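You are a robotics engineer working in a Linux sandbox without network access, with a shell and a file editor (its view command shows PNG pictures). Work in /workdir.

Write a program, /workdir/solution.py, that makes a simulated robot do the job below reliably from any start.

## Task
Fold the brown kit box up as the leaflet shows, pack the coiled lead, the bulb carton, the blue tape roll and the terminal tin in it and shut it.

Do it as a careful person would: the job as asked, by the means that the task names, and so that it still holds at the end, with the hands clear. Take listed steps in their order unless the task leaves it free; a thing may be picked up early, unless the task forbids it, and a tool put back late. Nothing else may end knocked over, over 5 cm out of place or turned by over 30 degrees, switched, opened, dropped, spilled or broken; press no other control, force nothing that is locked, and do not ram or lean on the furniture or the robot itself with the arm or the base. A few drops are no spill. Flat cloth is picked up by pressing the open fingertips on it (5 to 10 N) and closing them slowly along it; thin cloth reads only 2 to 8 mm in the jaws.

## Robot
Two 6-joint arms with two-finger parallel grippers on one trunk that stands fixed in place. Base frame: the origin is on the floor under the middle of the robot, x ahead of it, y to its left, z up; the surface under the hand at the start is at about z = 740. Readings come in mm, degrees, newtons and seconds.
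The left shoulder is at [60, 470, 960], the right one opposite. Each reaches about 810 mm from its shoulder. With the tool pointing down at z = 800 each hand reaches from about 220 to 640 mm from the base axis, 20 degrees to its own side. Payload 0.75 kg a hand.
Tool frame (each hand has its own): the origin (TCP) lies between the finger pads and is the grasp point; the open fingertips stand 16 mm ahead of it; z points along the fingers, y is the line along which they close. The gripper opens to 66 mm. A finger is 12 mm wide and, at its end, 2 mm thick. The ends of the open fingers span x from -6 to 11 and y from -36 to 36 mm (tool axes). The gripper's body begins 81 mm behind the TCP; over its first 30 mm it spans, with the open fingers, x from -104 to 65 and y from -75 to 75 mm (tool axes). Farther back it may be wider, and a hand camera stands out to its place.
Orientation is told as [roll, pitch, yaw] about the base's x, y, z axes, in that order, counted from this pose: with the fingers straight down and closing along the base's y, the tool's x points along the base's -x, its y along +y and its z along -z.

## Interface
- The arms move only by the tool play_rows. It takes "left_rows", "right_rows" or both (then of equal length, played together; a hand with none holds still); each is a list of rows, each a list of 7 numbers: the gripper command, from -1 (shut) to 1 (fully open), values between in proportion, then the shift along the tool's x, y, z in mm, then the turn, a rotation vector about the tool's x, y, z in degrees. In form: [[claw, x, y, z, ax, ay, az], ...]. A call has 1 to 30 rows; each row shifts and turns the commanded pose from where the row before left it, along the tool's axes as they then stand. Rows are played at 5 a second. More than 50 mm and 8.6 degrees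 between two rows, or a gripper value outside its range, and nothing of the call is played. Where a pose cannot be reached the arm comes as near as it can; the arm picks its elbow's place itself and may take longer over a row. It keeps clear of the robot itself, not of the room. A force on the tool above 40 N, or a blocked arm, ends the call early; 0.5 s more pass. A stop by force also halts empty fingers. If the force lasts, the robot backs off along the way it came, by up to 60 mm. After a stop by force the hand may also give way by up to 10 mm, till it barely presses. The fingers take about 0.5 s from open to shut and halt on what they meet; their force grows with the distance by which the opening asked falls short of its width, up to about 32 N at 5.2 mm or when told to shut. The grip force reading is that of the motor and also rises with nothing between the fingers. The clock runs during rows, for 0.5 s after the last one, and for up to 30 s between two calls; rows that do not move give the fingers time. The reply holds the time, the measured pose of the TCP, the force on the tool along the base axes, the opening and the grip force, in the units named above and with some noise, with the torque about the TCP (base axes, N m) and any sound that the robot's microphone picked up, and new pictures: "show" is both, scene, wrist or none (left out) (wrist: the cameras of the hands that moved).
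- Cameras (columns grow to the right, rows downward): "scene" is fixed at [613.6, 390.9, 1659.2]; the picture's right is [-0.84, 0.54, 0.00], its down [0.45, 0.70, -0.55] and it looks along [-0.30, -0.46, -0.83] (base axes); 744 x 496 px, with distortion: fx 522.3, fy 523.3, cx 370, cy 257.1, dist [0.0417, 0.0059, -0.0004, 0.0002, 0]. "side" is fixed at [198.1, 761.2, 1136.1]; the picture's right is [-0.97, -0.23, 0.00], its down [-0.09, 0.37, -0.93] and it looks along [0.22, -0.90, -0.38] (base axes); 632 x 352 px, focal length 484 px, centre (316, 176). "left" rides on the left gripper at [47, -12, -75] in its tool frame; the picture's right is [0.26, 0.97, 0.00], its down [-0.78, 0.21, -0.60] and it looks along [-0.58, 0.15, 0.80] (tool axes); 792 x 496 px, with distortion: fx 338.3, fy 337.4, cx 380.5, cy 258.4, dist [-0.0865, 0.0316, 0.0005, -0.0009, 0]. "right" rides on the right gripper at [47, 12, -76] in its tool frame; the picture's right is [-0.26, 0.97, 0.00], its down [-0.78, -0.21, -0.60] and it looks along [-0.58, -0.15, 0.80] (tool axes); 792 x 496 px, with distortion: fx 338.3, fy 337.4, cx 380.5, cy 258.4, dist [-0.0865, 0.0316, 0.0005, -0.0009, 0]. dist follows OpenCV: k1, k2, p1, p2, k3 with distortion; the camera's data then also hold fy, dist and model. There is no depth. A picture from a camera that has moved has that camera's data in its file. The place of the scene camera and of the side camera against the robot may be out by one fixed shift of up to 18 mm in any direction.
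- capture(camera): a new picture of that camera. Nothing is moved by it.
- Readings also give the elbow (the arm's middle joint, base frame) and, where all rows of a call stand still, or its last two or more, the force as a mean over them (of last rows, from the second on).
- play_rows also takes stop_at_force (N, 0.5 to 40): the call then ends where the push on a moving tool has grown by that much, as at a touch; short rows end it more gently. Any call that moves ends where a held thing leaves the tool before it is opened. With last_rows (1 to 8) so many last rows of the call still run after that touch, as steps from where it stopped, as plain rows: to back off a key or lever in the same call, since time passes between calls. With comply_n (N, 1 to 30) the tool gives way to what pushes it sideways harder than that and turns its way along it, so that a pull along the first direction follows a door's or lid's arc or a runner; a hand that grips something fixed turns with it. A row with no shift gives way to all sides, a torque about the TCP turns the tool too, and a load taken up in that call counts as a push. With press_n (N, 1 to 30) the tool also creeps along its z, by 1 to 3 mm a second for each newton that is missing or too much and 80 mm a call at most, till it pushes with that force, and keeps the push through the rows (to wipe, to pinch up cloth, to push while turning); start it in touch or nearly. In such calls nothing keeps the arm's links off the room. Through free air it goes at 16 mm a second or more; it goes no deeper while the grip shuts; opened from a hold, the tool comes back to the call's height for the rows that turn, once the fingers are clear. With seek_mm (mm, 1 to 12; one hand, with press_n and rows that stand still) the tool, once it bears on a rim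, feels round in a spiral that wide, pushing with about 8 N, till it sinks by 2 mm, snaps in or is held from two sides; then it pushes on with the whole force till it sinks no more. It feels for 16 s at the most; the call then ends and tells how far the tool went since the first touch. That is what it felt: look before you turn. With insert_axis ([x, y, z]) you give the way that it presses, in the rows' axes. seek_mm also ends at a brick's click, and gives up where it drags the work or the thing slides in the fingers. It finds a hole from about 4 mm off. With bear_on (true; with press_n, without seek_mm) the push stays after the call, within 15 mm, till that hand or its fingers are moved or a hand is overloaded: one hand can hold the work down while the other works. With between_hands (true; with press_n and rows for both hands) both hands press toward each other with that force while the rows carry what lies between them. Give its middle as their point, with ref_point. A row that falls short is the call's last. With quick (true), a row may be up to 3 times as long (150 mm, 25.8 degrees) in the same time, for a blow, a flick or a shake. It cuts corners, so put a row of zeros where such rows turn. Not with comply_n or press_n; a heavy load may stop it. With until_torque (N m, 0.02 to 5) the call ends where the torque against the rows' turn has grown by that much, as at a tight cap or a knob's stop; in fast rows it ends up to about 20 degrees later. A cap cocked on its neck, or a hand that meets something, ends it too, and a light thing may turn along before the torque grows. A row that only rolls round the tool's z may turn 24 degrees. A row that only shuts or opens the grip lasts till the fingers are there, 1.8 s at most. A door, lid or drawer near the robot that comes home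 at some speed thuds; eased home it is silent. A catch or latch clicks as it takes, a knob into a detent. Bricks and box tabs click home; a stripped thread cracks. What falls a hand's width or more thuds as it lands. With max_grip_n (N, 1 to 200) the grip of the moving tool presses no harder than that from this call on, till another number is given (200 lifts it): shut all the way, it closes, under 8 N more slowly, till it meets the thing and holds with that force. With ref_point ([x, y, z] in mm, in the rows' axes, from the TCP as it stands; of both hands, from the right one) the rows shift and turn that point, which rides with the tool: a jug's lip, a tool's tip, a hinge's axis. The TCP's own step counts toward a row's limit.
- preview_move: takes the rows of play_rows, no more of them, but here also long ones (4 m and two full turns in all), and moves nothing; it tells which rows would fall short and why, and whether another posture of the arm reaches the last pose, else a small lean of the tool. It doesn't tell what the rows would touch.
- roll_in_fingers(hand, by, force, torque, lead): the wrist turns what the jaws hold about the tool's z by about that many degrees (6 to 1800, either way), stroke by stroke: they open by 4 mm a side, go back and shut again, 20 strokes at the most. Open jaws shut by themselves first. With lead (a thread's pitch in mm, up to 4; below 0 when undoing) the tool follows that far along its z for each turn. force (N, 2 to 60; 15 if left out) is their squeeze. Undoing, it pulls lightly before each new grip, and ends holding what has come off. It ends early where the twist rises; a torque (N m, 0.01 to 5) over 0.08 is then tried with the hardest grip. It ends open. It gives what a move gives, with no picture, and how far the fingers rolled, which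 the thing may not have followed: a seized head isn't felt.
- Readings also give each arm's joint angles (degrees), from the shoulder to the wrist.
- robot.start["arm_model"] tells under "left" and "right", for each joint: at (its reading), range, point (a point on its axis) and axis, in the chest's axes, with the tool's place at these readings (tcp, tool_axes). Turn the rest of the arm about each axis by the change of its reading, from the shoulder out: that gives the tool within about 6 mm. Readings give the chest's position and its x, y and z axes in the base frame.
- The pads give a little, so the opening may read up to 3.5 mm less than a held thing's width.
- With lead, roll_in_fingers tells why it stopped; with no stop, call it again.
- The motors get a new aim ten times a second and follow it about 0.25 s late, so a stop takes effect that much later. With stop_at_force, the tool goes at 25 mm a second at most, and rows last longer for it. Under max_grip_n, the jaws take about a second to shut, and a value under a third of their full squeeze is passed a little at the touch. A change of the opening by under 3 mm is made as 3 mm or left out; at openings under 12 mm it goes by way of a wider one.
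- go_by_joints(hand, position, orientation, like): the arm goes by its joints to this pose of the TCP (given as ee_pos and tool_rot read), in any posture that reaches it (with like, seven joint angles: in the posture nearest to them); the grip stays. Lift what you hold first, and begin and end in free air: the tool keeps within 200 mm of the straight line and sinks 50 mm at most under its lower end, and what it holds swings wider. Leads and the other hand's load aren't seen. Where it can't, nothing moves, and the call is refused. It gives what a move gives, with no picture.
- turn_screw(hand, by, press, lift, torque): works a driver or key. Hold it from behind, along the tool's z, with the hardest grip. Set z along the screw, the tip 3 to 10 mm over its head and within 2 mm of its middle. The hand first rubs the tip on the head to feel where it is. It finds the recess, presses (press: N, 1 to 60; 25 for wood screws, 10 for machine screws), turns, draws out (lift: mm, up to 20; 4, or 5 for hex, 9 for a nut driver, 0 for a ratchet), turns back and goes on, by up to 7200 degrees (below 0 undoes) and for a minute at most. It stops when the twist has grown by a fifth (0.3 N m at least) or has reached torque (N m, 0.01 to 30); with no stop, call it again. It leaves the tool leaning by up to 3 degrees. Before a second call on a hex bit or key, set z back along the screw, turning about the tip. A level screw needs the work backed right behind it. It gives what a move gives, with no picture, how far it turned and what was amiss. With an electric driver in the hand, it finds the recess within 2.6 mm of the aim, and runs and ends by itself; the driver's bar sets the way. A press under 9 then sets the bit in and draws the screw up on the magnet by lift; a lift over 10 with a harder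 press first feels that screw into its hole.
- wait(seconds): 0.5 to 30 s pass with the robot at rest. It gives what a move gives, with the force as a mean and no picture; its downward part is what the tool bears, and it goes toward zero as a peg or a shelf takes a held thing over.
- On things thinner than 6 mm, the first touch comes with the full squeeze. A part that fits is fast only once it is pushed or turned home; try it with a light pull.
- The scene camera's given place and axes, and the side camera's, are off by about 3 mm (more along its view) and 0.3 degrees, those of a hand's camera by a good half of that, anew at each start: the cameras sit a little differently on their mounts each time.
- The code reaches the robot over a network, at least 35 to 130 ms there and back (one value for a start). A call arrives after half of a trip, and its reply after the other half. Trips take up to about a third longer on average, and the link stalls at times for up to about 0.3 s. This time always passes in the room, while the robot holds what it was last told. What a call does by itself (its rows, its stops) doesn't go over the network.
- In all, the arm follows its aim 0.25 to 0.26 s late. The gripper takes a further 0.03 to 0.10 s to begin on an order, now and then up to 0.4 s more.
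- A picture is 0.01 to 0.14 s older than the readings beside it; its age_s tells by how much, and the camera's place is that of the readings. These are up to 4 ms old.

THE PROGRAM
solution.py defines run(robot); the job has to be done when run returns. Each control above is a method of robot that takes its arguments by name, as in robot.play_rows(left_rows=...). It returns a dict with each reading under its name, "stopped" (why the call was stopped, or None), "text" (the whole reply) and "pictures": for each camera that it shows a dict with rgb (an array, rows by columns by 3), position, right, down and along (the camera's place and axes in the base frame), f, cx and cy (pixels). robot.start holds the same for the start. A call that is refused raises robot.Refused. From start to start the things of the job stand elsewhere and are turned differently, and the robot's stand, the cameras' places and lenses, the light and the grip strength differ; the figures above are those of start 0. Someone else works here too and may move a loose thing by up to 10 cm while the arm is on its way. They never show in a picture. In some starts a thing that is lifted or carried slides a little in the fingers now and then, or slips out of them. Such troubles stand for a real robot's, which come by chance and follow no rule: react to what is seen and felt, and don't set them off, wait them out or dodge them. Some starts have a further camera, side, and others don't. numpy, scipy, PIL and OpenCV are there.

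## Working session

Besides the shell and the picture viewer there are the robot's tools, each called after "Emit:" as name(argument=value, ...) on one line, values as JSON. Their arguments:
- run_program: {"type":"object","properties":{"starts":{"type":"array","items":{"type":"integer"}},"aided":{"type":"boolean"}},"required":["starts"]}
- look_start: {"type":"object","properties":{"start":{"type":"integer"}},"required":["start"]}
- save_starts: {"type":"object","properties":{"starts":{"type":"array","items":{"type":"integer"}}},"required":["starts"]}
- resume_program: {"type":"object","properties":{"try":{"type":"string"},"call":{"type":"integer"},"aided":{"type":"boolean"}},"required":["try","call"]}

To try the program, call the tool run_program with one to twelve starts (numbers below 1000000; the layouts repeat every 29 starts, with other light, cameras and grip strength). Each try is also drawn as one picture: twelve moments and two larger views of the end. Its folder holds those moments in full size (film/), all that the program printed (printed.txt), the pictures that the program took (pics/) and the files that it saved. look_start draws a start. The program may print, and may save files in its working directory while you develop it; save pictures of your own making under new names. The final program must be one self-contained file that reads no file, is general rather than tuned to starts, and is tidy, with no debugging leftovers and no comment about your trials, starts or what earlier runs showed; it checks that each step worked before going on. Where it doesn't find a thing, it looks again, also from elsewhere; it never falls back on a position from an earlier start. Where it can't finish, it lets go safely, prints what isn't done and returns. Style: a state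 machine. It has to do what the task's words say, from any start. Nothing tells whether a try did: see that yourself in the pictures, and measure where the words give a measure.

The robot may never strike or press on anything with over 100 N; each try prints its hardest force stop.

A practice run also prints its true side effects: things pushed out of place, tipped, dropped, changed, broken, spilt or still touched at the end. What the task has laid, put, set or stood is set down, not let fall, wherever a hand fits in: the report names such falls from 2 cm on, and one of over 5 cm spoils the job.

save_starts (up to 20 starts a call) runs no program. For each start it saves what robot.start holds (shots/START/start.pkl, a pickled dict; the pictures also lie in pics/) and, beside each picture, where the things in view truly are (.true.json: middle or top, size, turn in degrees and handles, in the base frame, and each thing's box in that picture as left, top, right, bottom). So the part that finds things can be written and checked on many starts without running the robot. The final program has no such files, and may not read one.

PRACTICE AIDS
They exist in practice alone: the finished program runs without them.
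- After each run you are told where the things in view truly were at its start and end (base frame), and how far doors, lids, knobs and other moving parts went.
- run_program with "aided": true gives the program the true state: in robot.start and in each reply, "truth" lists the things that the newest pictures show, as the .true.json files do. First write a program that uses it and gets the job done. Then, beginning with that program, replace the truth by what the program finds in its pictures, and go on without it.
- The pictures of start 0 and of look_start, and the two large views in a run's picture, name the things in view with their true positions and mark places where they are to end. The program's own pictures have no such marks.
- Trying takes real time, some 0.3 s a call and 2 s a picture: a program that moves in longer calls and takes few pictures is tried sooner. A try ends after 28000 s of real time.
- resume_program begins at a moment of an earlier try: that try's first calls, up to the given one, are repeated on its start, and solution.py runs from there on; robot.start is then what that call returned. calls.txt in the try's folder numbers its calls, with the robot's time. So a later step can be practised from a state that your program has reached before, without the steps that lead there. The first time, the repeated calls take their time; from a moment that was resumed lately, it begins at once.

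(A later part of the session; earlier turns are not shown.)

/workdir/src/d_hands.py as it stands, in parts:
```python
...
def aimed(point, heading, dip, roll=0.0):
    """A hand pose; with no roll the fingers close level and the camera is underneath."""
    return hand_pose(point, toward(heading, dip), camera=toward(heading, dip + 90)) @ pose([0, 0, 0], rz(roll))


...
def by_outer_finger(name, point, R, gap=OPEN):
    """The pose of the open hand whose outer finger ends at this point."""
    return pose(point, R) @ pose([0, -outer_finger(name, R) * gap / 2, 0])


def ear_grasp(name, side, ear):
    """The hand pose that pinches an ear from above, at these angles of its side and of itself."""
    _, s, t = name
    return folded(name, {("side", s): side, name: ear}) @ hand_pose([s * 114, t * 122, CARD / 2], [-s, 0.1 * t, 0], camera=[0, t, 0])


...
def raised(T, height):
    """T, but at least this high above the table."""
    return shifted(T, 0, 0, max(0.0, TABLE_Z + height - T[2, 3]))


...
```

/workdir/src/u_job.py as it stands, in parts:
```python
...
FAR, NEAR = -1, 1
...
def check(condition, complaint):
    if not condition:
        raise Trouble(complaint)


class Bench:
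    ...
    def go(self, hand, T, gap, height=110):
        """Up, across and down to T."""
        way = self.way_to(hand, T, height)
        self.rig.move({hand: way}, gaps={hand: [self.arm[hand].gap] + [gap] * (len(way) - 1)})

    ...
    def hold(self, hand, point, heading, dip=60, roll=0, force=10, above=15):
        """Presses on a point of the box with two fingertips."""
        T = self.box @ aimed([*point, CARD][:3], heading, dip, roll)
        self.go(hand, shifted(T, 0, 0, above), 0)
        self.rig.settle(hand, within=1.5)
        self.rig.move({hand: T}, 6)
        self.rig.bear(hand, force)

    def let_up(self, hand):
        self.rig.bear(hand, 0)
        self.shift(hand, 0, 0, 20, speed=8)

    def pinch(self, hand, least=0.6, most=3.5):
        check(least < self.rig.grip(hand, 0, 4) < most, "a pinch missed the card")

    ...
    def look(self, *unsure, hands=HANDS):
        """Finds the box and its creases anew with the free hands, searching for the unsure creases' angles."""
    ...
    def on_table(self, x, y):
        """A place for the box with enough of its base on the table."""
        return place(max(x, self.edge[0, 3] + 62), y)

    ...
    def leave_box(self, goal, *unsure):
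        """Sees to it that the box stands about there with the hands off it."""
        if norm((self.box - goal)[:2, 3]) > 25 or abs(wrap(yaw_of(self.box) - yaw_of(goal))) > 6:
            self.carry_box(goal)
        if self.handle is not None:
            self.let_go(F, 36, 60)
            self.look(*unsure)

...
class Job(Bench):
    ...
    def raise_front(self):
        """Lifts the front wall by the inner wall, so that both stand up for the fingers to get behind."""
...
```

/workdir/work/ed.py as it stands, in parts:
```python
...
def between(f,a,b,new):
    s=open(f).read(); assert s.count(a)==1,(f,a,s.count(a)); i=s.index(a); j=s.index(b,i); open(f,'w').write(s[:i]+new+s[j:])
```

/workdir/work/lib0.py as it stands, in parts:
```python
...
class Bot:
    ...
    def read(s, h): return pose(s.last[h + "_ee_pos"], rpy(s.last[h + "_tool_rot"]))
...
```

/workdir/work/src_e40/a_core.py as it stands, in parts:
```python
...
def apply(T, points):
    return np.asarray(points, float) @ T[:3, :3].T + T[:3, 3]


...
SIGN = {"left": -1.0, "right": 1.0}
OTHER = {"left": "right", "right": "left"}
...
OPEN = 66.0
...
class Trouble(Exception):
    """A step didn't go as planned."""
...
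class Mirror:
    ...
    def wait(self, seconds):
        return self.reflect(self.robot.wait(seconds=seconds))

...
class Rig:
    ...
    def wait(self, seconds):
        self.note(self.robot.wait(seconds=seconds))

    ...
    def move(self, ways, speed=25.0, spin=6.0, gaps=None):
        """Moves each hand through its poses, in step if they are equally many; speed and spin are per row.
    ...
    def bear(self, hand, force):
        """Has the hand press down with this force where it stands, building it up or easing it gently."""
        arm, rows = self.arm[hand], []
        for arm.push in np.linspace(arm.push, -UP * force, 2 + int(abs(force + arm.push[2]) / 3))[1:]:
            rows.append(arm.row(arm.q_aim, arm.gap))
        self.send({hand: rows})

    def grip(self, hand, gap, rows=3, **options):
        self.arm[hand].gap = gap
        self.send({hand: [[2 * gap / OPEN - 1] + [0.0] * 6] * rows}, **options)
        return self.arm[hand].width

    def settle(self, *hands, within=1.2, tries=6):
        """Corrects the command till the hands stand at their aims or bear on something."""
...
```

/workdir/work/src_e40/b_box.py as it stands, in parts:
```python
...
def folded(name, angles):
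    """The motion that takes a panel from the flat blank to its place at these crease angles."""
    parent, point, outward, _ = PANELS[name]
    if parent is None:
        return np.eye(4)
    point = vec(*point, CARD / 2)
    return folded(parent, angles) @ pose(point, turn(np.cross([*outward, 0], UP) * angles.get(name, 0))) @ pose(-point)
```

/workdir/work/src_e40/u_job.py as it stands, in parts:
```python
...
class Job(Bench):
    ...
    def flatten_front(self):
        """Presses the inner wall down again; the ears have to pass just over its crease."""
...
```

```bash
cd /workdir; cat src/a_core.py src/b_box.py src/d_hands.py
```

```text
import math
import re
from collections import namedtuple
from contextlib import suppress
from itertools import takewhile

import cv2
import numpy as np
from scipy.ndimage import map_coordinates
from scipy.spatial import KDTree
from scipy.spatial.transform import Rotation

# ---------------------------------------------------------------- geometry (mm, degrees)

inv = np.linalg.inv
norm = np.linalg.norm
UP = np.array([0.0, 0.0, 1.0])


def vec(*v):
    return np.array(v, float)


def unit(v):
    return np.asarray(v, float) / norm(v)


def cosd(a):
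    return math.cos(math.radians(a))


def sind(a):
    return math.sin(math.radians(a))


def atand(y, x):
    return math.degrees(math.atan2(y, x))


def wrap(a):
    return (a + 180.0) % 360.0 - 180.0


def rx(a):
    return np.array([[1, 0, 0], [0, cosd(a), -sind(a)], [0, sind(a), cosd(a)]])


def ry(a):
    return np.array([[cosd(a), 0, sind(a)], [0, 1, 0], [-sind(a), 0, cosd(a)]])


def rz(a):
    return np.array([[cosd(a), -sind(a), 0], [sind(a), cosd(a), 0], [0, 0, 1]])


def turn(v):
    return cv2.Rodrigues(np.radians(np.asarray(v, float)))[0]


def turn_of(R):
    return Rotation.from_matrix(R).as_rotvec(degrees=True)


def pose(p, R=None):
    T = np.eye(4)
    T[:3, 3] = p
    if R is not None:
        T[:3, :3] = R
    return T


def yaw_of(T):
    return atand(T[1, 0], T[0, 0])


def apply(T, points):
    return np.asarray(points, float) @ T[:3, :3].T + T[:3, 3]


def shifted(T, *v):
    return pose(vec(*v)) @ T


def blend(A, B, s):
    return pose(A[:3, 3] + s * (B[:3, 3] - A[:3, 3]), A[:3, :3] @ turn(s * turn_of(A[:3, :3].T @ B[:3, :3])))


def distance_to(points, others):
    """For each point the level distance to the nearest of the others."""
    return KDTree(others[:, :2]).query(points[:, :2])[0]


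def robust_fit(residuals, x, spread, scale, rounds=5):
    """Gauss-Newton with Cauchy weights; spread is the prior's deviation of each unknown from 0."""
    x = np.array(x, float)
    prior = 1.0 / np.asarray(spread, float) ** 2
    for k in range(rounds):
        r = residuals(x)
        J = np.stack([(residuals(x + d) - r) * 1e3 for d in np.eye(len(x)) * 1e-3], 1)
        w = 1.0 / (1.0 + (r / (scale * max(1, 3 - k))) ** 2)
        H = J.T @ (J * w[:, None]) + np.diag(prior)
        x -= np.linalg.solve(H, J.T @ (w * r) + prior * x)
    return x, residuals(x)


# ---------------------------------------------------------------- the arms

HANDS = ("left", "right")
SIGN = {"left": -1.0, "right": 1.0}
OTHER = {"left": "right", "right": "left"}
JOINT_MIN = vec(-175, -104, 2, -175, -105, -175)
JOINT_MAX = vec(175, 70, 178, 175, 126, 175)
UPPER_ARM, FOREARM, WRIST_TO_TCP = vec(60, 0, 300), 300.0, 199.7
TIP = pose([4, 0, 16])  # the middle between the finger ends; all hand poses below are of this point
OPEN = 66.0


def shoulder(hand):
    return vec(60, -470 * SIGN[hand], 960)


def forward(hand, q):
    s = SIGN[hand]
    base = rz(s * q[0])
    fore = base @ ry(q[1] + q[2])
    R = fore @ rz(s * q[3]) @ ry(q[4]) @ rz(s * q[5])
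    wrist = shoulder(hand) + base @ ry(q[1]) @ UPPER_ARM + fore[:, 2] * FOREARM
    return pose(wrist + R[:, 2] * WRIST_TO_TCP, R) @ TIP


def inverse(hand, T):
    """Joint angles for a hand pose, and their margin to the nearest limit."""
    s, upper, lean = SIGN[hand], norm(UPPER_ARM), atand(UPPER_ARM[0], UPPER_ARM[2])
    d = apply(T, -TIP[:3, 3] - UP * WRIST_TO_TCP) - shoulder(hand)
    yaw, reach = atand(d[1], d[0]), norm(d)
    bend = math.degrees(math.acos(np.clip((reach ** 2 - upper ** 2 - FOREARM ** 2) / (2 * upper * FOREARM), -1, 1)))
    lift = atand(norm(d[:2]), d[2]) - atand(FOREARM * sind(bend), upper + FOREARM * cosd(bend)) - lean
    M = (rz(yaw) @ ry(lift + bend + lean)).T @ T[:3, :3]
    q = vec(s * yaw, lift, bend + lean, s * atand(M[1, 2], M[0, 2]),
            atand(norm(M[:2, 2]), M[2, 2]), s * atand(M[2, 1], -M[2, 0]))
    return q, min((q - JOINT_MIN).min(), (JOINT_MAX - q).min(), (upper + FOREARM - reach) / 2, q[4] - 3)


def read_pose(reply, hand):
    R = Rotation.from_euler("xyz", reply[hand + "_tool_rot"], degrees=True).as_matrix() @ np.diag([-1.0, 1.0, -1.0])
    return pose(reply[hand + "_ee_pos"], R) @ TIP


class Trouble(Exception):
    """A step didn't go as planned."""


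class Slip(Trouble):
    """Something has left the fingers."""


class Arm:
    """One arm: its calibration, its aim, and the command that makes up for the joints' friction."""

    STIFFNESS = vec(1.3, 5.5, 4.0, 0.4, 0.9, 0.3)  # N m a degree

    def __init__(self, hand, reply):
        self.hand = hand
        self.base, self.offset, self.mount = np.eye(4), np.zeros(6), np.eye(4)  # errors of the stand, joints and camera
        self.white = np.zeros(3)  # the table's colour in its camera
        self.trim = np.zeros(6)  # what settling has added to the command
        self.slack = np.zeros(6)  # which way each joint last moved, from -1 to 1
        self.push = np.zeros(3)  # the force that the hand is to exert at its aim, in N
        self.gap = min(OPEN, reply[hand + "_gripper_width"])
        self.note(reply)
        self.restart()

    def note(self, reply):
        self.reading = read_pose(reply, self.hand)
        self.q = inverse(self.hand, self.reading)[0]
        self.width, self.force = reply[self.hand + "_gripper_width"], norm(reply[self.hand + "_contact_force"])

    def restart(self):
        self.sent, self.q_aim = self.reading, self.q.copy()

    def pose_at(self, q):
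        return self.base @ forward(self.hand, q + self.offset)

    def reading_at(self, T):
        return forward(self.hand, inverse(self.hand, inv(self.base) @ T)[0] - self.offset)

    @property
    def at(self):
        return self.pose_at(self.q)

    @property
    def aim(self):
        return self.pose_at(self.q_aim)

    @property
    def miss(self):
        return self.at[:3, 3] - self.aim[:3, 3]

    def reaches(self, *poses, spare=1.5):
        return all(margin > spare and q[4] > 14 for q, margin in (inverse(self.hand, inv(self.base) @ T) for T in poses))

    def joints_for(self, aims):
        solved = [inverse(self.hand, inv(self.base) @ T) for T in aims]
        way = np.array([self.q_aim] + [q - self.offset for q, _ in solved])
        if min(margin for _, margin in solved) < 0.3 or abs(np.diff(way, axis=0)).max() > 90:
            raise Trouble(f"a hand can't get to {np.round(aims[-1][:3, 3])}")
        return way[1:]

    def friction_and_sag(self, q):
        """In degrees for each joint; at the shoulder both grow with the hand's lever."""
        lever = norm((apply(forward(self.hand, q), [0, 0, -110]) - shoulder(self.hand))[:2]) / 1000
        return vec(0.1, 1.85 * lever, 0.42, 0.2, 0.27, 0.1), vec(0, 1.9 * lever - 0.43, 0.03, 0, 0.1, 0)

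    def correct(self):
        """Shifts the command by what each joint is short, taking up its play first."""
        short = np.clip(self.q_aim - self.q, -1.5, 1.5)
        short[abs(short) < vec(0.04, 0.05, 0.06, 0.12, 0.12, 0.3)] = 0
        friction = self.friction_and_sag(self.q_aim)[0]
        step = short + np.sign(short) * friction * (short * self.slack < 0) * abs(self.slack)
        slack = np.clip(self.slack + step / friction, -1, 1)
        self.trim += step - friction * (slack - self.slack)
        self.slack = slack

    def row(self, q, gap):
        self.slack = np.clip(self.slack + (q - self.q_aim) / 0.15, -1, 1)
        self.trim *= math.exp(-abs(q - self.q_aim).max() / 60)
        friction, sag = self.friction_and_sag(q)
        lead = friction * self.slack - sag + self.trim
        if self.push.any():
            levers = np.array([forward(self.hand, q + d)[:3, 3] for d in np.eye(6) * 0.01]) - forward(self.hand, q)[:3, 3]
            lead += levers @ self.push * 5.73 / self.STIFFNESS
        goal = forward(self.hand, np.clip(q + lead, JOINT_MIN + 0.2, JOINT_MAX - 0.2))
        step = TIP @ inv(self.sent) @ goal @ inv(TIP)
        step = blend(np.eye(4), step, 1 / max(1, norm(step[:3, 3]) / 49, norm(turn_of(step[:3, :3])) / 8.4))
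        self.sent, self.q_aim, self.gap = self.sent @ inv(TIP) @ step @ TIP, q, gap
        return [2 * gap / OPEN - 1, *step[:3, 3].tolist(), *turn_of(step[:3, :3]).tolist()]


class Mirror:
    """The robot as seen in a mirror, left and right exchanged."""

    def __init__(self, robot):
        self.robot = robot

    @staticmethod
    def reflect(reply):
        signs = {"_ee_pos": vec(1, -1, 1), "_tool_rot": vec(-1, 1, -1), "_contact_force": vec(1, -1, 1), "_gripper_width": 1.0}
        return {**reply, **{h + key: reply[OTHER[h] + key] * sign for h in HANDS for key, sign in signs.items()}}

    def play_rows(self, **arguments):
        rows = {OTHER[h] + "_rows": (arguments.pop(h + "_rows") * vec(1, 1, -1, 1, -1, 1, -1)).tolist()
                for h in HANDS if h + "_rows" in arguments}
        return self.reflect(self.robot.play_rows(**rows, **arguments))

    def wait(self, seconds):
        return self.reflect(self.robot.wait(seconds=seconds))

    def capture(self, camera):
        shot = dict(self.robot.capture(camera=OTHER[camera])["pictures"][OTHER[camera]])
        shot.update({key: shot[key] * vec(1, -1, 1) for key in ("position", "down", "along")},
                    right=shot["right"] * vec(-1, 1, -1), rgb=shot["rgb"][:, ::-1], cx=shot["rgb"].shape[1] - 1 - shot["cx"],
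                    dist=shot.get("dist", np.zeros(5)) * vec(1, 1, 1, -1, 1))
        return {"pictures": {camera: shot}}


class Rig:
    """Both arms, moved by true hand poses."""

    def __init__(self, robot):
        self.robot, self.clicks = robot, 0
        self.arm = {h: Arm(h, robot.start) for h in HANDS}

    def mirror(self):
        """From here on each arm plays the other one's part."""
        self.robot, flip = Mirror(self.robot), np.diag([1.0, -1.0, 1.0, 1.0])
        for arm in list(self.arm.values()):
            arm.hand, arm.sent, arm.reading = OTHER[arm.hand], flip @ arm.sent @ flip, flip @ arm.reading @ flip
            self.arm[arm.hand] = arm

    def note(self, reply):
        self.clicks += sum(line.count("click") for line in reply["text"].splitlines() if line.startswith("heard"))
        for arm in self.arm.values():
            arm.note(reply)

    def wait(self, seconds):
        self.note(self.robot.wait(seconds=seconds))

    def send(self, rows, **options):
        reply = self.robot.play_rows(**{h + "_rows": r for h, r in rows.items()}, **options)
        self.note(reply)
        if reply["stopped"] or "out of reach" in reply["text"]:
            for h in HANDS if reply["stopped"] else rows:
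                self.arm[h].restart()
            why = reply["stopped"] or "a hand fell short"
            raise (Slip if "left the tool" in why else Trouble)(why)

    def move(self, ways, speed=25.0, spin=6.0, gaps=None):
        """Moves each hand through its poses, in step if they are equally many; speed and spin are per row.
        gaps gives a hand its opening at once or, as a list, at each pose."""
        ways = {h: [self.arm[h].aim] + (w if isinstance(w, list) else [w]) for h, w in ways.items()}
        legs = max(len(w) for w in ways.values()) - 1
        ways = {h: w + w[-1:] * (legs + 1 - len(w)) for h, w in ways.items()}
        counts = [max(1, math.ceil(max(max(norm(w[k + 1][:3, 3] - w[k][:3, 3]) / speed,
                                           norm(turn_of(w[k][:3, :3].T @ w[k + 1][:3, :3])) / spin)
                                       for w in ways.values()) - 1e-6)) for k in range(legs)]
        steps, plans = [(k, (i + 1) / n) for k, n in enumerate(counts) for i in range(n)], {}
        for h, w in ways.items():
            gap = (gaps or {}).get(h, self.arm[h].gap)
            keys = [self.arm[h].gap] + gap if isinstance(gap, list) else [gap] * (legs + 1)
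            plans[h] = list(zip(self.arm[h].joints_for([blend(w[k], w[k + 1], s) for k, s in steps]),
                                [float(keys[k] + s * (keys[k + 1] - keys[k])) for k, s in steps]))
        self.follow(plans)

    def follow(self, plans, slips=3):
        """Plays each hand's joint angles and openings. Card that slides out from between open fingers is no reason to stop."""
        while any(plans.values()):
            try:
                self.send({h: [self.arm[h].row(*step) for step in plan[:30]] for h, plan in plans.items()})
                plans = {h: plan[30:] for h, plan in plans.items()}
            except Slip as slip:
                plans = {h: plan[int(re.search(r"\d+", str(slip))[0]) - 1:] for h, plan in plans.items()}
                if not slips or any(plan[0][1] == 0 for plan in plans.values()):
                    raise
                idle = {h: [(arm.q_aim, arm.gap)] * max(map(len, plans.values())) for h, arm in self.arm.items()}
                plans, slips = {**idle, **plans}, slips - 1

    def bear(self, hand, force):
        """Has the hand press down with this force where it stands, building it up or easing it gently."""
        arm, rows = self.arm[hand], []
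        for arm.push in np.linspace(arm.push, -UP * force, 2 + int(abs(force + arm.push[2]) / 3))[1:]:
            rows.append(arm.row(arm.q_aim, arm.gap))
        self.send({hand: rows})

    def grip(self, hand, gap, rows=3, **options):
        self.arm[hand].gap = gap
        self.send({hand: [[2 * gap / OPEN - 1] + [0.0] * 6] * rows}, **options)
        return self.arm[hand].width

    def settle(self, *hands, within=1.2, tries=6):
        """Corrects the command till the hands stand at their aims or bear on something."""
        for _ in range(tries):
            off = [self.arm[h] for h in hands if norm(self.arm[h].miss) > within and self.arm[h].force < 22]
            if not off:
                break
            for arm in off:
                arm.correct()
            self.send({arm.hand: [arm.row(arm.q_aim, arm.gap)] for arm in off})

    def picture(self, hand):
        return View(self.robot.capture(camera=hand)["pictures"][hand], self.arm[hand])


# ---------------------------------------------------------------- the box
# Its frame lies under the middle of the base, y toward the lid. Every panel is described as it lies in the flat blank.

TABLE_Z, CARD = 740.0, 1.5


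def mirrored(half):
    return half + [(-x, y) for x, y in half[::-1]]


def box_panels():
    """For each panel its parent, a point on its crease, its outward direction and its outline."""
    panels = {
        "base": (None, None, None, mirrored([(86.25, -85.7), (86.25, 85.5)])),
        "front": ("base", (0, -85.7), (0, -1), mirrored([(87, -85.7), (87, -138.3)])),
        "top": ("front", (0, -138.3), (0, -1), mirrored([(84, -138.3), (83.3, -144)])),
        "inner": ("top", (0, -144), (0, -1), mirrored([(83.3, -144), (80.5, -193.3), (64, -193.3), (62, -195.8),
                                                      (32, -195.8), (30, -193.3)])),
        "back": ("base", (0, 85.5), (0, 1), mirrored([(86, 85.5), (86, 138.1)])),
        "lid": ("back", (0, 138.1), (0, 1), mirrored([(82.3, 138.1), (82.3, 300.8)])),
        "flap": ("lid", (0, 300.8), (0, 1), mirrored([(77.2, 300.8), (65.5, 344.5)]))}
    wing = [(82.3, 144), (92, 146.5), (101, 153), (114.9, 171), (126.4, 193.3), (126.4, 277.3), (82.3, 294.6)]
    ear = [(88.5, 82.6), (136.3, 82.6), (136.3, 122), (126.5, 141.6), (88.5, 141.6)]
    for s in (1, -1):
        panels["side", s] = ("base", (s * 86.25, 0), (s, 0),
                             [(s * 86.25, -82.6), (s * 137.8, -82.6), (s * 137.8, 82.6), (s * 86.25, 82.6)])
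        panels["wing", s] = ("lid", (s * 82.3, 0), (s, 0), [(s * x, y) for x, y in wing])
        for t in (1, -1):
            panels["ear", s, t] = (("side", s), (0, t * 82.6), (0, t), [(s * x, t * y) for x, y in ear])
    return panels


PANELS = box_panels()


def folded(name, angles):
    """The motion that takes a panel from the flat blank to its place at these crease angles."""
    parent, point, outward, _ = PANELS[name]
    if parent is None:
        return np.eye(4)
    point = vec(*point, CARD / 2)
    return folded(parent, angles) @ pose(point, turn(np.cross([*outward, 0], UP) * angles.get(name, 0))) @ pose(-point)


# ---------------------------------------------------------------- hand poses

def hand_pose(point, along, closing=None, camera=None):
    """A hand pose from the fingers' direction and either their closing line or the camera's side."""
    z = unit(along)
    y = np.cross(z, camera) if closing is None else np.asarray(closing, float)
    y = unit(y - z * (y @ z))
    return pose(point, np.column_stack([np.cross(y, z), y, z]))


def toward(heading, dip):
    return vec(cosd(heading) * cosd(dip), sind(heading) * cosd(dip), -sind(dip))


def aimed(point, heading, dip, roll=0.0):
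    """A hand pose; with no roll the fingers close level and the camera is underneath."""
    return hand_pose(point, toward(heading, dip), camera=toward(heading, dip + 90)) @ pose([0, 0, 0], rz(roll))


def outer_finger(name, T):
    """Which finger (its sign along the hand's y) is outside or under a panel; T is in the box's frame."""
    return math.copysign(1, T[:3, 1] @ vec(*PANELS[name][2], -1))


def by_outer_finger(name, point, R, gap=OPEN):
    """The pose of the open hand whose outer finger ends at this point."""
    return pose(point, R) @ pose([0, -outer_finger(name, R) * gap / 2, 0])


def ear_grasp(name, side, ear):
    """The hand pose that pinches an ear from above, at these angles of its side and of itself."""
    _, s, t = name
    return folded(name, {("side", s): side, name: ear}) @ hand_pose([s * 114, t * 122, CARD / 2], [-s, 0.1 * t, 0], camera=[0, t, 0])


def panel_point(name, along, out, up):
    """A point given from a panel's crease: along it, outward and upward."""
    _, crease, outward, _ = PANELS[name]
    return vec(*crease, 0) + along * np.abs([outward[1], outward[0], 0]) + out * vec(*outward, 0) + up * UP


def depth_of(name):
    _, crease, outward, outline = PANELS[name]
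    return ((np.array(outline) - crease) @ outward).max()


def finger_face(side):
    """Points along the edges of a finger, from its end."""
    return np.array([(x + dx * s, side * (y + dy * s), -s) for s in range(80)
                     for x, dx in ((-6, -0.37), (4, 0.26)) for y, dy in ((0, 0), (1.5, 0.43))])


def behind(name, angle, radius, along, R):
    """The hand pose at which the outer finger bears on a panel's outer face or on its edge."""
    outward = vec(*PANELS[name][2], 0)
    u, n = outward * cosd(angle) + UP * sind(angle), UP * cosd(angle) - outward * sind(angle)
    finger = finger_face(outer_finger(name, R)) @ R.T
    clear = (finger @ n)[radius + finger @ u <= depth_of(name)].max() + CARD / 2
    return by_outer_finger(name, panel_point(name, along, 0, CARD / 2) + radius * u - clear * n, R)


def swing(hand, A, B):
    """A straight way from A to B on which the hand turns as its joints would take it."""
    a, b = inverse(hand, A)[0], inverse(hand, B)[0]
    steps = np.linspace(0, 1, 2 + int(abs(b - a).max() / 12))[1:]
    return [pose(blend(A, B, s)[:3, 3], forward(hand, a + s * (b - a))[:3, :3]) for s in steps]


def raised(T, height):
    """T, but at least this high above the table."""
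    return shifted(T, 0, 0, max(0.0, TABLE_Z + height - T[2, 3]))


def pressed_angle(name, T):
    """The angle to which the open hand at T (in the box's frame) has pressed a panel with its outer finger."""
    points = apply(T, finger_face(outer_finger(name, T)) + [0, outer_finger(name, T) * OPEN / 2, 0]) - panel_point(name, 0, 0, CARD / 2)
    out, up = points @ vec(*PANELS[name][2], 0), points[:, 2]
    radius = np.hypot(out, up)
    angles = np.degrees(np.arctan2(up, out) + CARD / 2 / radius)
    return angles[radius <= max(depth_of(name), radius.min())].max()


def within_reach(hand, T):
    """T, drawn toward the shoulder till the arm gets there and the hand stays clear of the table's far end."""
    back = unit((shoulder(hand) - T[:3, 3]) * [1, 1, 0])
    while (inverse(hand, T)[1] < 5 or apply(T, [-125, 0, -130])[0] > 650) and norm((T[:3, 3] - shoulder(hand))[:2]) > 250:
        T = shifted(T, *(5 * back))
    return T


def heading_from(hand, point):
    return atand(*(point - shoulder(hand))[1::-1])


def pointing(hand, point):
    """The hand pose that puts the fingertips on a point, leaning as far as the reach needs."""
    return aimed(point, heading_from(hand, point), np.interp(norm((point - shoulder(hand))[:2]), [300, 550, 700], [90, 80, 48]))


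def survey_poses(hand, target):
    """Five quite different hand poses from which the camera sees a point."""
    s = SIGN[hand]
    for out, side, roll, distance in ((10, 25, 70, 270), (35, 15, -20, 230), (5, 0, -50, 300), (-5, -25, -110, 250),
                                      (25, -25, 20, 240)):
        R = rz(heading_from(hand, target)) @ ry(-out) @ rx(s * side) @ rz(s * roll) @ np.diag([-1.0, 1.0, -1.0])
        yield within_reach(hand, pose(target - R @ (unit([-0.35, 0, 0.93]) * distance + CAMERA_PLACE[hand]), R))


HAND_CORNERS = np.array([(-108, 0, -108), (61, 0, -87), (0, 75, -88), (0, -75, -88)])


def in_the_way(T, gap, points):
    """Whether any of these points lies in or between the fingers of a hand at T."""
    x, y, z = apply(inv(T), points).T
    return ((z < 2) & (abs(y) < gap / 2 + 4 - 0.43 * z) & (x > 0.37 * z - 9) & (x < 7 - 0.26 * z)).any()


def item_grasps(arm, item, kind):
    """Poses at which an arm can take a thing, the best first, each with the thing's width and a cost."""
    if kind.length == kind.width:
        sides = [(heading_from(arm.hand, item[:3, 3]) + a, kind.width, abs(wrap(a)) / 60) for a in range(0, 360, 15)]
    else:  # the pads turn a block square as they close
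        sides = [(yaw_of(item) + a, kind.length, 30) for a in (90, 270)]
        sides += [(yaw_of(item) + a + twist, kind.width, 2 * abs(twist)) for a in (0, 180) for twist in (0, 20, -20, 35, -35)]
    options = sorted((extra + abs(tilt) + 2 * abs(lean), heading, width, tilt, lean) for heading, width, extra in sides
                     for tilt in range(-50, 51, 5) for lean in (0, 8, -8, 16, -16) if width < 50 or not lean)
    for cost, heading, width, tilt, lean in options:
        R = aimed([0, 0, 0], heading, 90 - tilt)[:3, :3] @ rx(lean)
        T = pose(item[:3, 3] + UP * (7 + 28 * abs(sind(lean))) + R[:, 2] * [4, 4, 0], R)
        if (arm.reaches(T, shifted(T, 0, 0, 70), raised(T @ pose([0, 0, -50]), 95))
                and apply(T, HAND_CORNERS)[:, 2].min() > TABLE_Z + 24):
            yield T, width, cost
```

```bash
cd /workdir; cat work/ed.py; sed -n 440,495p work/src_e40/u_job.py; sed -n 283,323p src/u_job.py
```

```text
import os
os.chdir('/workdir')
A,Bx,C,D,U,DEV=('src/a_core.py','src/b_box.py','src/c_vision.py','src/d_hands.py','src/u_job.py','work/dev.py')
def sub(f,a,b):
    s=open(f).read(); assert s.count(a)==1,(f,a,s.count(a)); open(f,'w').write(s.replace(a,b))
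def between(f,a,b,new):
    s=open(f).read(); assert s.count(a)==1,(f,a,s.count(a)); i=s.index(a); j=s.index(b,i); open(f,'w').write(s[:i]+new+s[j:])
                self.overfold(worker, name, along, -90 * s, 152 + 4 * self.attempt)
        self.let_up(OTHER[worker])
        self.look(*names)
        check(min(self.angles[name] for name in names) > 80, "a wall doesn't stay up")

    def flatten_front(self):
        """Presses the inner wall down again; the ears have to pass just over its crease."""
        way = [self.box @ aimed(apply(folded("top", {"top": a}), [0, -170, 4]), 90, 90 - a / 3) for a in (70, 50, 30, 10, -8)]
        self.go(F, way[0], 0, 90)
        self.rig.move({F: way[1:]}, 6)
        self.rig.bear(F, 9)
        self.rig.wait(5 + 5 * self.attempt)
        self.let_up(F)
        self.angles["top"] = 15

    def fold_ear(self, hand, name, peak, seconds, rest):
        _, s, t = name
        grasp = hand_pose([s * 114, t * 122, CARD / 2], [-s, 0.1 * t, 0], camera=[0, t, 0])

        def way(start, end):
            return [self.box @ folded(name, {("side", s): 88, name: a}) @ grasp
                    for a in np.linspace(start, end, 2 + int(abs(end - start) / 4))]
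        start = self.angles[name]
        lead_in = way(start, max(start, 24))
        self.go(hand, lead_in[0], OPEN, 90)
        self.rig.settle(hand, within=2)
        self.pinch(hand)
        self.rig.move({hand: lead_in})
        if self.arm[hand].width > 2.6:  # it is twisting the fingers apart
            self.rig.move({hand: lead_in[::-1]})
            self.angles[name] = start / 2
            raise Trouble("an ear has caught on the flat wall")
        self.angles[name] = 40
        arc = way(max(start, 24), 115) + list(takewhile(self.arm[hand].reaches, way(115, peak)[1:]))
        self.rig.move({hand: arc})
        self.rig.wait(seconds)
        check(self.arm[hand].width > 0.6, "an ear slipped")
        self.angles[name] = rest
        self.rig.move({hand: arc[-2:-12:-1]})
        self.rig.grip(hand, 36)
        self.rig.move({hand: raised(self.arm[hand].aim, 90)})

    def fold_ears(self, hand):
        t = int(SIGN[hand])
        self.leave_box(self.on_table(385, 0))
        self.hold(OTHER[hand], (0, -50 * t), 90 * t)
        for name in [("ear", s, t) for s in (FAR, NEAR) if self.angles["ear", s, t] < 60]:
            if hand == F:
                self.flatten_front()
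                self.fold_ear(F, name, 140, 5, 81)
            else:  # back ears that stand out would wedge the back wall
                self.fold_ear(B, name, 150, 25, 88)
        self.let_up(OTHER[hand])
        self.look()

    def raise_front(self):
            if "front" not in self.angles and abs(yaw_of(inv(goal) @ self.box)) > 15:
                self.slide_box(self.on_table(385, 0))
            self.take_box()
        for _ in range(3):
            self.rig.move({F: goal @ self.handle}, 8, 2)
            self.box = goal
            self.look()
            if norm((self.box - goal)[:2, 3]) < 7 and abs(wrap(yaw_of(self.box) - yaw_of(goal))) < 3:
                return
        raise Trouble("the box doesn't follow the hand")

    def leave_box(self, goal, *unsure):
        """Sees to it that the box stands about there with the hands off it."""
        if norm((self.box - goal)[:2, 3]) > 25 or abs(wrap(yaw_of(self.box) - yaw_of(goal))) > 6:
            self.carry_box(goal)
        if self.handle is not None:
            self.let_go(F, 36, 60)
            self.look(*unsure)

    # ------------------------------------------------------------ working creases

    def catch(self, hand, name, grasp, box, gap, reach, drop):
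        """Pinches a flat panel of the tilted box, coming in from beside it."""
        T = box @ folded(name, {name: CAUGHT}) @ grasp
        inside = shifted(T, 0, 0, -drop)
        self.go(hand, shifted(inside, *(box[:3, :2] @ PANELS[name][2] * reach)), gap, 130)
        self.rig.settle(hand, within=2)
        self.rig.move({hand: [inside, T]}, 6)
        self.rig.settle(hand, within=2)
        self.pinch(hand, most=7)

    def crank(self, hand, name, grasp, *angles):
        """Rolls the pinched panel about its crease, against the table."""
        way = [a for start, end in zip(angles, angles[1:]) for a in np.linspace(start, end, 6)]
        self.rig.move({hand: [self.box @ folded(name, {name: a}) @ grasp for a in way]}, 8)

    def overfold(self, hand, name, along, heading, goal):
        """Presses a raised panel far beyond upright, so that it springs back to upright."""
        def way(start, end):
            return [raised(self.box @ behind(name, a, depth_of(name) - 11, along, aimed([0, 0, 0], heading, 55)[:3, :3]), 9)
                    for a in np.linspace(start, end, 2 + int(abs(end - start) / 8))]
```

```bash
cd /workdir; cat work/build.py; cat work/t.sh; cat work/sum.sh; ls runs/064_start100 runs/064_start114 | head -80; cat src/z*.py | head -150
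```

```text
"""build.py final | build.py 'PYTHON SETTINGS' [runs/NNN/ck_name.pkl]"""
import sys,glob,base64,pickle
src=''.join(open(f).read() for f in sorted(glob.glob('/workdir/src/[a-y]_*.py')))
if sys.argv[1]!='final':
    st='';call=0
    if len(sys.argv)>2:
        raw=open(sys.argv[2],'rb').read(); st=base64.b64encode(raw).decode(); d=pickle.loads(raw); call=d['call']
        print('resume',sys.argv[2].split('/')[-2],'call',call,d['state'])
    src+=f'\nSTATE={st!r}\nCALL0={call}\n'+open('/workdir/work/dev.py').read()+'\n'+sys.argv[1]+'\n'
compile(src,'solution.py','exec')
open('/workdir/solution.py','w').write(src)
#!/bin/bash
# t.sh INCLUDE [SED] : last run's trace
d=$(ls -d /workdir/runs/* | tail -1); grep -v "settle\|views_from\|release_all\|stops so far" $d/trace.txt | awk '/^ *true/{printf " %s",$0; next} {printf "\n%s",$0}' | grep "$1\|TROUBLE\|STOPPED\|look " | sed "s/tilt 0//; ${2:-s/xxxx//}" | sed 's/  */ /g' | cut -c1-190
#!/bin/bash
# sum.sh N : compact summary of the last N runs
for d in $(ls -d /workdir/runs/* | tail -${1:-1}); do echo "== $d"; python3 - $d/dev.txt <<'P'
import sys,re
step=''
for l in open(sys.argv[1]):
    l=l.rstrip()
    if l.startswith('['): step=l.split(']')[0]+']'; continue
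    if l.startswith('   look'):
        m=re.search(r'moved \[(.*?)\]',l); e=re.search(r'err \[(.*?)\]',l); t=re.findall(r"'(\d+)/([\d.]+)'",l)
        mv=[abs(float(x)) for x in m.group(1).split()]; er=[abs(float(x)) for x in e.group(1).split()] if e else [0,0,0]
        if len(t) in (1,2) and len(set(x[0][:1] for x in t))<3 and max(er[:2])<9 and er[2]<1.6 and (max(mv[:2])<14 or step[1:3]=='04') and int(t[0][0])>70 and float(t[0][1])<0.045: continue
    if l.startswith('   item'):
        v=[[float(x) for x in g.split()] for g in re.findall(r'\[(.*?)\]',l)]
        if len(v)==4 and max(abs(a-b) for a,b in zip(v[0]+v[2],v[1]+v[3]))<15: continue
    if 'stops so far' in l or 'click' in l or 'held thing left' in l or l.startswith('END'): continue
    print(step,l.strip()[:210])
P
grep -v "^$" $d/printed.txt | tail -1 | cut -c1-150; done
runs/064_start100:
calls.txt
ck_00.pkl
ck_01.pkl
ck_02.pkl
ck_03.pkl
ck_04.pkl
ck_05.pkl
ck_06.pkl
ck_07.pkl
ck_08.pkl
ck_09.pkl
ck_09_1.pkl
ck_09_2.pkl
ck_09_3.pkl
ck_09_4.pkl
dev.txt
film
film.png
pics
printed.txt
solution.py
trace.txt
v

runs/064_start114:
calls.txt
ck_00.pkl
ck_01.pkl
ck_02.pkl
ck_03.pkl
ck_04.pkl
ck_05.pkl
ck_06.pkl
ck_07.pkl
ck_08.pkl
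ck_09.pkl
ck_09_1.pkl
ck_09_2.pkl
ck_09_3.pkl
ck_09_4.pkl
dev.txt
film
film.png
pics
printed.txt
solution.py
trace.txt
vcat: 'src/z*.py': No such file or directory
```

```bash
cd /workdir; cat > work/e43.py <<'EOF'
exec(open('/workdir/work/ed.py').read())
between(U,'    def lead_ear(self, name):','    def raise_front(self):','''    def flatten_front(self):
        """Presses the inner wall down again; the ears have to pass just over its crease."""
        way = [self.box @ aimed(apply(folded("top", {"top": a}), [0, -170, 4]), 90, 90 - a / 3) for a in (70, 50, 30, 10, -8)]
        self.go(F, way[0], 0, 90)
        self.rig.move({F: way[1:]}, 6)
        self.rig.bear(F, 9)
        self.rig.wait(5 + 5 * self.attempt)
        self.let_up(F)
        self.angles["top"] = 15

    def lead_ear(self, name):
        """One finger holds the front panels down while the other pushes an ear that has caught in over their edge."""
        def key(gap, x, y, z, side, ear):
            return self.box @ by_outer_finger(("side", name[1]), [name[1] * x, y, z], ear_grasp(name, side, ear)[:3, :3], gap)

        def stroke(*keys):
            self.rig.move({F: [key(*k) for k in keys]}, 6, 5, {F: [k[0] for k in keys]})
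        self.go(F, key(OPEN, 128, -110, 38, 102, -37), OPEN, 100)
        self.rig.settle(F, within=2)
        stroke((OPEN, 108, -118, 12, 102, -37))
        self.rig.bear(F, 4)
        stroke((OPEN, 74, -120, 12, 102, -37))
        self.rig.bear(F, 0)
        stroke((44, 70, -119, 26, 95, -25), (24, 70, -119, 28, 88, 0), (12, 74, -120, 28, 88, 24))
        self.angles[name] = 24

    def fold_ear(self, hand, name, peak, seconds, rest):
        def way(start, end):
            return [self.box @ ear_grasp(name, 88, a) for a in np.linspace(start, end, 2 + int(abs(end - start) / 4))]
        start = self.angles[name]
        lead_in = way(start, max(start, 24))
        if start != 24:
            self.go(hand, lead_in[0], OPEN, 90)
        self.rig.settle(hand, within=2)
        self.pinch(hand)
        self.rig.move({hand: lead_in})
        if self.arm[hand].width > 2.6:  # it is twisting the fingers apart
            self.rig.move({hand: lead_in[::-1]})
            self.angles[name] = start / 2
            raise Trouble("an ear has caught on the flat wall")
        self.angles[name] = 40
        arc = way(max(start, 24), 115) + list(takewhile(self.arm[hand].reaches, way(115, peak)[1:]))
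        self.rig.move({hand: arc})
        self.rig.wait(seconds)
        check(self.arm[hand].width > 0.6, "an ear slipped")
        self.angles[name] = rest
        self.rig.move({hand: arc[-2:-12:-1]})
        self.rig.grip(hand, 36)
        self.rig.move({hand: raised(self.arm[hand].aim, 90)})

    def fold_ears(self, hand):
        t = int(SIGN[hand])
        self.leave_box(self.on_table(385, 0))
        self.hold(OTHER[hand], (0, -50 * t), 90 * t)
        for name in [("ear", s, t) for s in (FAR, NEAR) if self.angles["ear", s, t] < 60]:
            if hand == B:  # back ears that stand out would wedge the back wall
                self.fold_ear(B, name, 150, 25, 88)
                continue
            self.flatten_front()
            if self.attempt and self.angles[name] < 20:
                self.look(hands=[F])
                self.lead_ear(name)
            self.fold_ear(F, name, 140, 5, 81)
        self.let_up(OTHER[hand])
        self.look()

''')
EOF
python3 work/e43.py; python3 work/build.py 'STOP="raise the far wing"' runs/064_start100/ck_09.pkl; sed -n 1,200p work/dev.py | head -150
```

```text
resume 064_start100 call 208 fold the front ears in


# ================================================================ DEV
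import pickle, os, base64, time, sys, traceback
np.set_printoptions(precision=1, suppress=True, linewidth=200)
_LOG, _TRACE = open("dev.txt", "w"), open("trace.txt", "w")
def trace(*a): print(*a, file=_TRACE, flush=True)
def log(*a): print(*a, file=_LOG, flush=True); trace(*a)
KEYS = {"left side": ("side", -1), "right side": ("side", 1), "left front ear": ("ear", -1, -1), "right front ear": ("ear", 1, -1), "left back ear": ("ear", -1, 1), "right back ear": ("ear", 1, 1),
        "front wall": "front", "wall top": "top", "inner wall": "inner", "back wall": "back", "lid": "lid", "lid flap": "flap", "left lid wing": ("wing", -1), "right lid wing": ("wing", 1)}
def abbr(k): return k if isinstance(k, str) else k[0][0].upper() + "fn"[k[1] > 0] + ("" if len(k) < 3 else "FB"[k[2] > 0])
DRY, JOB, SPY, TAG, SNAP = False, None, None, "", set()
def mirrored_now(): return JOB is not None and isinstance(JOB.rig.robot, Mirror)
def callers(skip=("f", "follow", "_send", "_carry", "_rec", "send", "move", "<lambda>", "<genexpr>", "<listcomp>", "play_rows", "work", "run", "wrapped", "_picture", "capture", "callers", "_look")):
    out, f = [], sys._getframe()
    while f and f.f_code.co_name != "work":
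        if f.f_code.co_name not in skip: out.append(f.f_code.co_name)
        f = f.f_back
    return out[::-1]
class Spy:
    def __init__(s, robot):
        s.robot, s.start, s.n, s.th, s.t = robot, robot.start, CALL0, {}, 0
        s.Refused = robot.Refused
        s.see(robot.start)
    def see(s, r):
        s.t = r.get("time_s", s.t)
        for t in r.get("truth", []): s.th[t["name"]] = dict(t, n=s.n)
    def __getattr__(s, k):
        def f(**kw):
            r = getattr(s.robot, k)(**kw); s.n += 1; s.see(r)
            for line in r.get("text", "").split("\n"):
                if line and not line.startswith(("time_s", "left_", "right_", "chest", "capture", "picture", "truth", "stopped", "taken", "right joints", "left joints")): log("   TEXT", s.n, line[:150])
            if r.get("stopped"): log("   STOPPED", s.n, r["stopped"])
            return r
        return f
def true_pose(name):
    t = SPY.th.get(name)
    if t is None: return None
    m = mirrored_now()
    return pose([t["centre"][0], t["centre"][1] * (-1 if m else 1), TABLE_Z], rz(180 - t["yaw"] if m else t["yaw"]))
def true_angles(fresh=0):
    out = {}
    for n, k in KEYS.items():
        t = SPY.th.get("brown kit box " + n)
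        if t and t["n"] >= fresh: out[(k[0], -k[1], *k[2:]) if mirrored_now() and not isinstance(k, str) else k] = t["now"]
    return out
def xyy(T): return vec(T[0, 3], T[1, 3], yaw_of(T))
def say_angles(fresh):
    new = true_angles(fresh)
    return " ".join(f"{abbr(k)}={a:.0f}" + "?" * (k not in new) for k, a in true_angles().items() if abs(a) > 2.5)
def _picture(rig, c, _p=Rig.picture):
    v = _p(rig, c); os.makedirs("v", exist_ok=True)
    f = f"v/{SPY.n:04d}_{'-'.join(callers()[:2])}_{c}".replace(" ", "_")
    if not DRY:
        cv2.imwrite(f + ".jpg", (np.clip(v.image * 160, 0, 255)).astype(np.uint8)[:, :, ::-1], [1, 97, cv2.IMWRITE_JPEG_SAMPLING_FACTOR, cv2.IMWRITE_JPEG_SAMPLING_FACTOR_444])
        pickle.dump(dict({k: x for k, x in v.__dict__.items() if k != "image"}, box=JOB.box, angles=dict(JOB.angles), true_box=true_pose("brown kit box"), true_angles=true_angles(),
                         items={n: true_pose(n) for n in ITEMS}), open(f + ".pkl", "wb"))
    return v
Rig.picture = _picture
def _send(rig, rows, _s=Rig.send, **o):
    try: _s(rig, rows, **o)
    finally:
        Bx = inv(JOB.box) if JOB.box is not None else np.eye(4); c = callers()
        trace(f"  {SPY.n} {'.'.join(c)}", *[f"| {'FB'[h == B]} {(Bx @ rig.arm[h].at)[:3, 3]} m{Bx[:3, :3] @ rig.arm[h].miss} w{rig.arm[h].width:.1f}" for h in rows])
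    if SNAP & set(c) and "settle" not in c and "look" not in c and not DRY:
        os.makedirs("v", exist_ok=True); n = SPY.n
        for h in [h for h in rows if h in SNAP] or rows:
            cv2.imwrite(f"v/{n:04d}_snap-{c[-1]}_{h}.jpg", rig.robot.capture(camera=h)["pictures"][h]["rgb"][:, :, ::-1])
        T = true_pose("brown kit box"); trace("      true", xyy(inv(JOB.box) @ T) if T is not None else "", "tilt", SPY.th.get("brown kit box", {}).get("tilt"), say_angles(n + 1))
Rig.send = _send
def _look(self, *unsure, _l=Bench.look, **kw):
    n = SPY.n
    if DRY:
        list(self.views_from([(h, self.lookout(h)) for h in ((B,) if self.handle is not None else kw.get("hands", HANDS))])); return
    before = self.box
    try: _l(self, *unsure, **kw)
    finally:
        T = true_pose("brown kit box")
        log(f"   look {SPY.n}: moved {xyy(inv(before) @ self.box)}", f"err {xyy(inv(T) @ self.box)}" if T is not None else "", *[f"{abbr(k)}~{self.angles.get(k, 0):.0f}" for k in unsure], LAST, "|", say_angles(n + 1))
        LAST.clear()
Bench.look = _look
LAST = []
def track_box(*a, _t=track_box):
    r = _t(*a); _t.n = r[2]; return r
def disagreement(*a, _d=disagreement, _t=track_box.__kwdefaults__["_t"]):
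    r = _d(*a); LAST.append(f"{_t.n}/{r:.3f}"); return r
def calibrate(*a, _c=calibrate):
    r = _c(*a); T = true_pose("brown kit box"); log("   cal", r[2], xyy(inv(T) @ r[1]) if T is not None else "", *[r[0][h][1] for h in HANDS]); return r
def _carry(self, name, *a, _c=Bench.carry_item):
    before = xyy(self.items[name]); T = true_pose(name)
    _c(self, name, *a); T2 = true_pose(name)
    log("   item", name, before[:2], "true", xyy(T)[:2] if T is not None else "", "->", xyy(self.items[name])[:2], "true", xyy(T2)[:2] if T2 is not None else "")
Bench.carry_item = _carry
def wrap_step(state, step):
    def wrapped(job):
        if state == STOP: raise SystemExit
        name = f"{list(STEPS).index(state):02d}" + (f"_{job.attempt}" if job.attempt else "")
        pickle.dump(dict(call=SPY.n, state=state, mirror=mirrored_now(), clicks=job.rig.clicks, truth=SPY.th, arms={h: dict(a.__dict__) for h, a in job.arm.items()},
                         data={k: v for k, v in job.__dict__.items() if k not in ("rig", "arm", "views", "faults")}), open(f"ck_{name}.pkl", "wb"))
        log(f"[{name} @{SPY.n} {SPY.t:.0f}s] {state}")
        try: return step(job)
        except Trouble as e:
            log("   TROUBLE", SPY.n, e, [f.name for f in traceback.extract_tb(e.__traceback__)][1:-1])
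            if HALT or DRY: raise SystemExit
            raise
    return wrapped
STOP, HALT = None, False
def _rec(self, _r=Bench.recover):
    try: _r(self)
    except Trouble as e: log("   TROUBLE in recover", SPY.n, e); raise
Bench.recover = _rec
def _survey(self, _s=Job.survey_table):
    _s(self); log("   edge", xyy(self.edge), *[f"{n.split()[-1]} {(xyy(T) - xyy(true_pose(n)))[:2]}" for n, T in self.items.items() if true_pose(n) is not None], len(self.spots))
STEPS["survey the table"] = _survey
def begin(robot):
    global JOB, SPY
    SPY = Spy(robot); JOB = job = Job(SPY)
    if not STATE: return job, list(STEPS)[0]
    st = pickle.loads(base64.b64decode(STATE))
    if st["mirror"]: job.rig.mirror()
    for h, a in job.arm.items(): a.__dict__.update(st["arms"][h])
    job.__dict__.update(st["data"]); job.rig.clicks = st["clicks"]; SPY.th = {**st["truth"], **SPY.th}
    return job, st["state"]
def run(robot):
    job, state = begin(robot)
    for k in STEPS: STEPS[k] = wrap_step(k, STEPS[k])
    try: work(job, state); log("END", SPY.n, f"{SPY.t:.0f}s", say_angles(SPY.n - 3), *[f"{n.split()[-1]} {xyy(inv(true_pose('brown kit box')) @ true_pose(n))[:2]}" for n in ITEMS if true_pose(n) is not None])
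    except SystemExit: pass
```

Emit:
resume_program(try="064_start100", call=208, aided=true)

```text
start 100: the program ran to its end; ended at 757 s after 166 calls; force stops 1, the hardest at 40 N; side effects: none; picture: runs/067_start100/film.png
truly, at the start (base frame, mm): brown kit box middle [369.0, -23.0, 741.0], turned 164.0 degrees; coiled lead middle [321.0, 221.0, 750.0], turned -133.0 degrees; brown kit box inside top [368.0, -24.0, 742.0], turned 164.0 degrees; bulb carton middle [486.0, 324.0, 754.0], turned -127.0 degrees; blue tape roll middle [628.0, 218.0, 749.0], turned 144.0 degrees; terminal tin middle [506.0, -420.0, 750.0], turned -24.0 degrees; brown kit box right back ear middle [230.0, -99.0, 741.0], turned to 0.0 degrees (shut 90.0, open 0.0); brown kit box back wall middle [338.0, -131.0, 741.0], turned to -0.0 degrees (shut 90.0, open 0.0); brown kit box right side middle [260.0, 8.0, 741.0], turned to -0.0 degrees (shut 90.0, open 0.0); brown kit box inner wall middle [415.0, 140.0, 741.0], turned to -0.0 degrees (shut 90.0, open 0.0); brown kit box wall top middle [408.0, 113.0, 741.0], turned to -0.0 degrees (shut 90.0, open 0.0); brown kit box right lid wing middle [208.0, -209.0, 741.0], turned to 0.0 degrees (shut 90.0, open 0.0); brown kit box front wall middle [400.0, 85.0, 741.0], turned to -0.0 degrees (shut 90.0, open 0.0); brown kit box right front ear middle [292.0, 116.0, 741.0], turned to -0.0 degrees (shut 90.0, open 0.0); brown kit box lid middle [308.0, -234.0, 741.0], turned to -0.0 degrees (shut 90.0, open 0.0); brown kit box left back ear middle [446.0, -161.0, 741.0], turned to 0.0 degrees (shut 90.0, open 0.0)
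truly, at the end (base frame, mm): brown kit box middle [390.0, -1.0, 741.0], turned -179.0 degrees; coiled lead middle [353.0, 410.0, 750.0], turned -100.0 degrees; brown kit box inside top [390.0, -3.0, 742.0], turned -179.0 degrees; bulb carton middle [442.0, 392.0, 754.0], turned -120.0 degrees; blue tape roll middle [628.0, 218.0, 749.0], turned 144.0 degrees; terminal tin middle [524.0, -418.0, 750.0], turned -24.0 degrees; brown kit box lid flap middle [396.0, -324.0, 741.0], turned to 0.5 degrees (shut 90.0, open 0.0); brown kit box right lid wing middle [291.0, -226.0, 741.0], turned to 0.4 degrees (shut 90.0, open 0.0); brown kit box lid middle [394.0, -221.0, 741.0], turned to -0.0 degrees (shut 90.0, open 0.0); brown kit box inner wall middle [388.0, 167.0, 756.0], turned to -0.7 degrees (shut 90.0, open 0.0); brown kit box left lid wing middle [497.0, -223.0, 742.0], turned to 1.0 degrees (shut 90.0, open 0.0); brown kit box wall top middle [388.0, 139.0, 747.0], turned to 14.4 degrees (shut 90.0, open 0.0); brown kit box right back ear middle [298.0, -114.0, 767.0], turned to -13.3 degrees (shut 90.0, open 0.0); brown kit box right front ear middle [296.0, 109.0, 767.0], turned to -9.4 degrees (shut 90.0, open 0.0); brown kit box back wall middle [392.0, -113.0, 741.0], turned to -0.0 degrees (shut 90.0, open 0.0); brown kit box front wall middle [388.0, 111.0, 744.0], turned to 4.9 degrees (shut 90.0, open 0.0)
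truly, parts that move: brown kit box right back ear turns from 90 (shut) to 0 (open) degrees: 0 at the start, -13.6 to 0 on the way, -13.3 at the end; brown kit box back wall turns from 90 (shut) to 0 (open) degrees: -0 at the start, -0.4 to 0.8 on the way, -0 at the end; brown kit box right side turns from 90 (shut) to 0 (open) degrees: -0 at the start, -0 to 94.3 on the way, 87.4 at the end; brown kit box inner wall turns from 90 (shut) to 0 (open) degrees: -0 at the start, -3.7 to 7.3 on the way, -0.7 at the end; brown kit box wall top turns from 90 (shut) to 0 (open) degrees: -0 at the start, -0 to 42.7 on the way, 14.4 at the end; brown kit box right lid wing turns from 90 (shut) to 0 (open) degrees: 0 at the start, 0 to 0.4 on the way, 0.4 at the end; brown kit box front wall turns from 90 (shut) to 0 (open) degrees: -0 at the start, -0.1 to 6.8 on the way, 4.9 at the end; brown kit box right front ear turns from 90 (shut) to 0 (open) degrees: -0 at the start, -25.2 to -0 on the way, -9.4 at the end
fold the front ears in: an ear has caught on the flat wall
fold the front ears in: a pinch missed the card
fold the front ears in: stopped in row 11 (right hand): the force on the tool passed its limit at 40 N (the readings are from after the stop); the commanded pose is now the measured one
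fold the front ears in: a pinch missed the card
fold the front ears in: a pinch missed the card
Not done: fold the front ears in; fold the back ears in; roll the front wall in; raise the far wing; raise the near wing; raise the flap; stand the wings up; pack the coiled lead; pack the bulb carton; pack the blue tape roll; pack the terminal tin; lift the lid; shut the box
```

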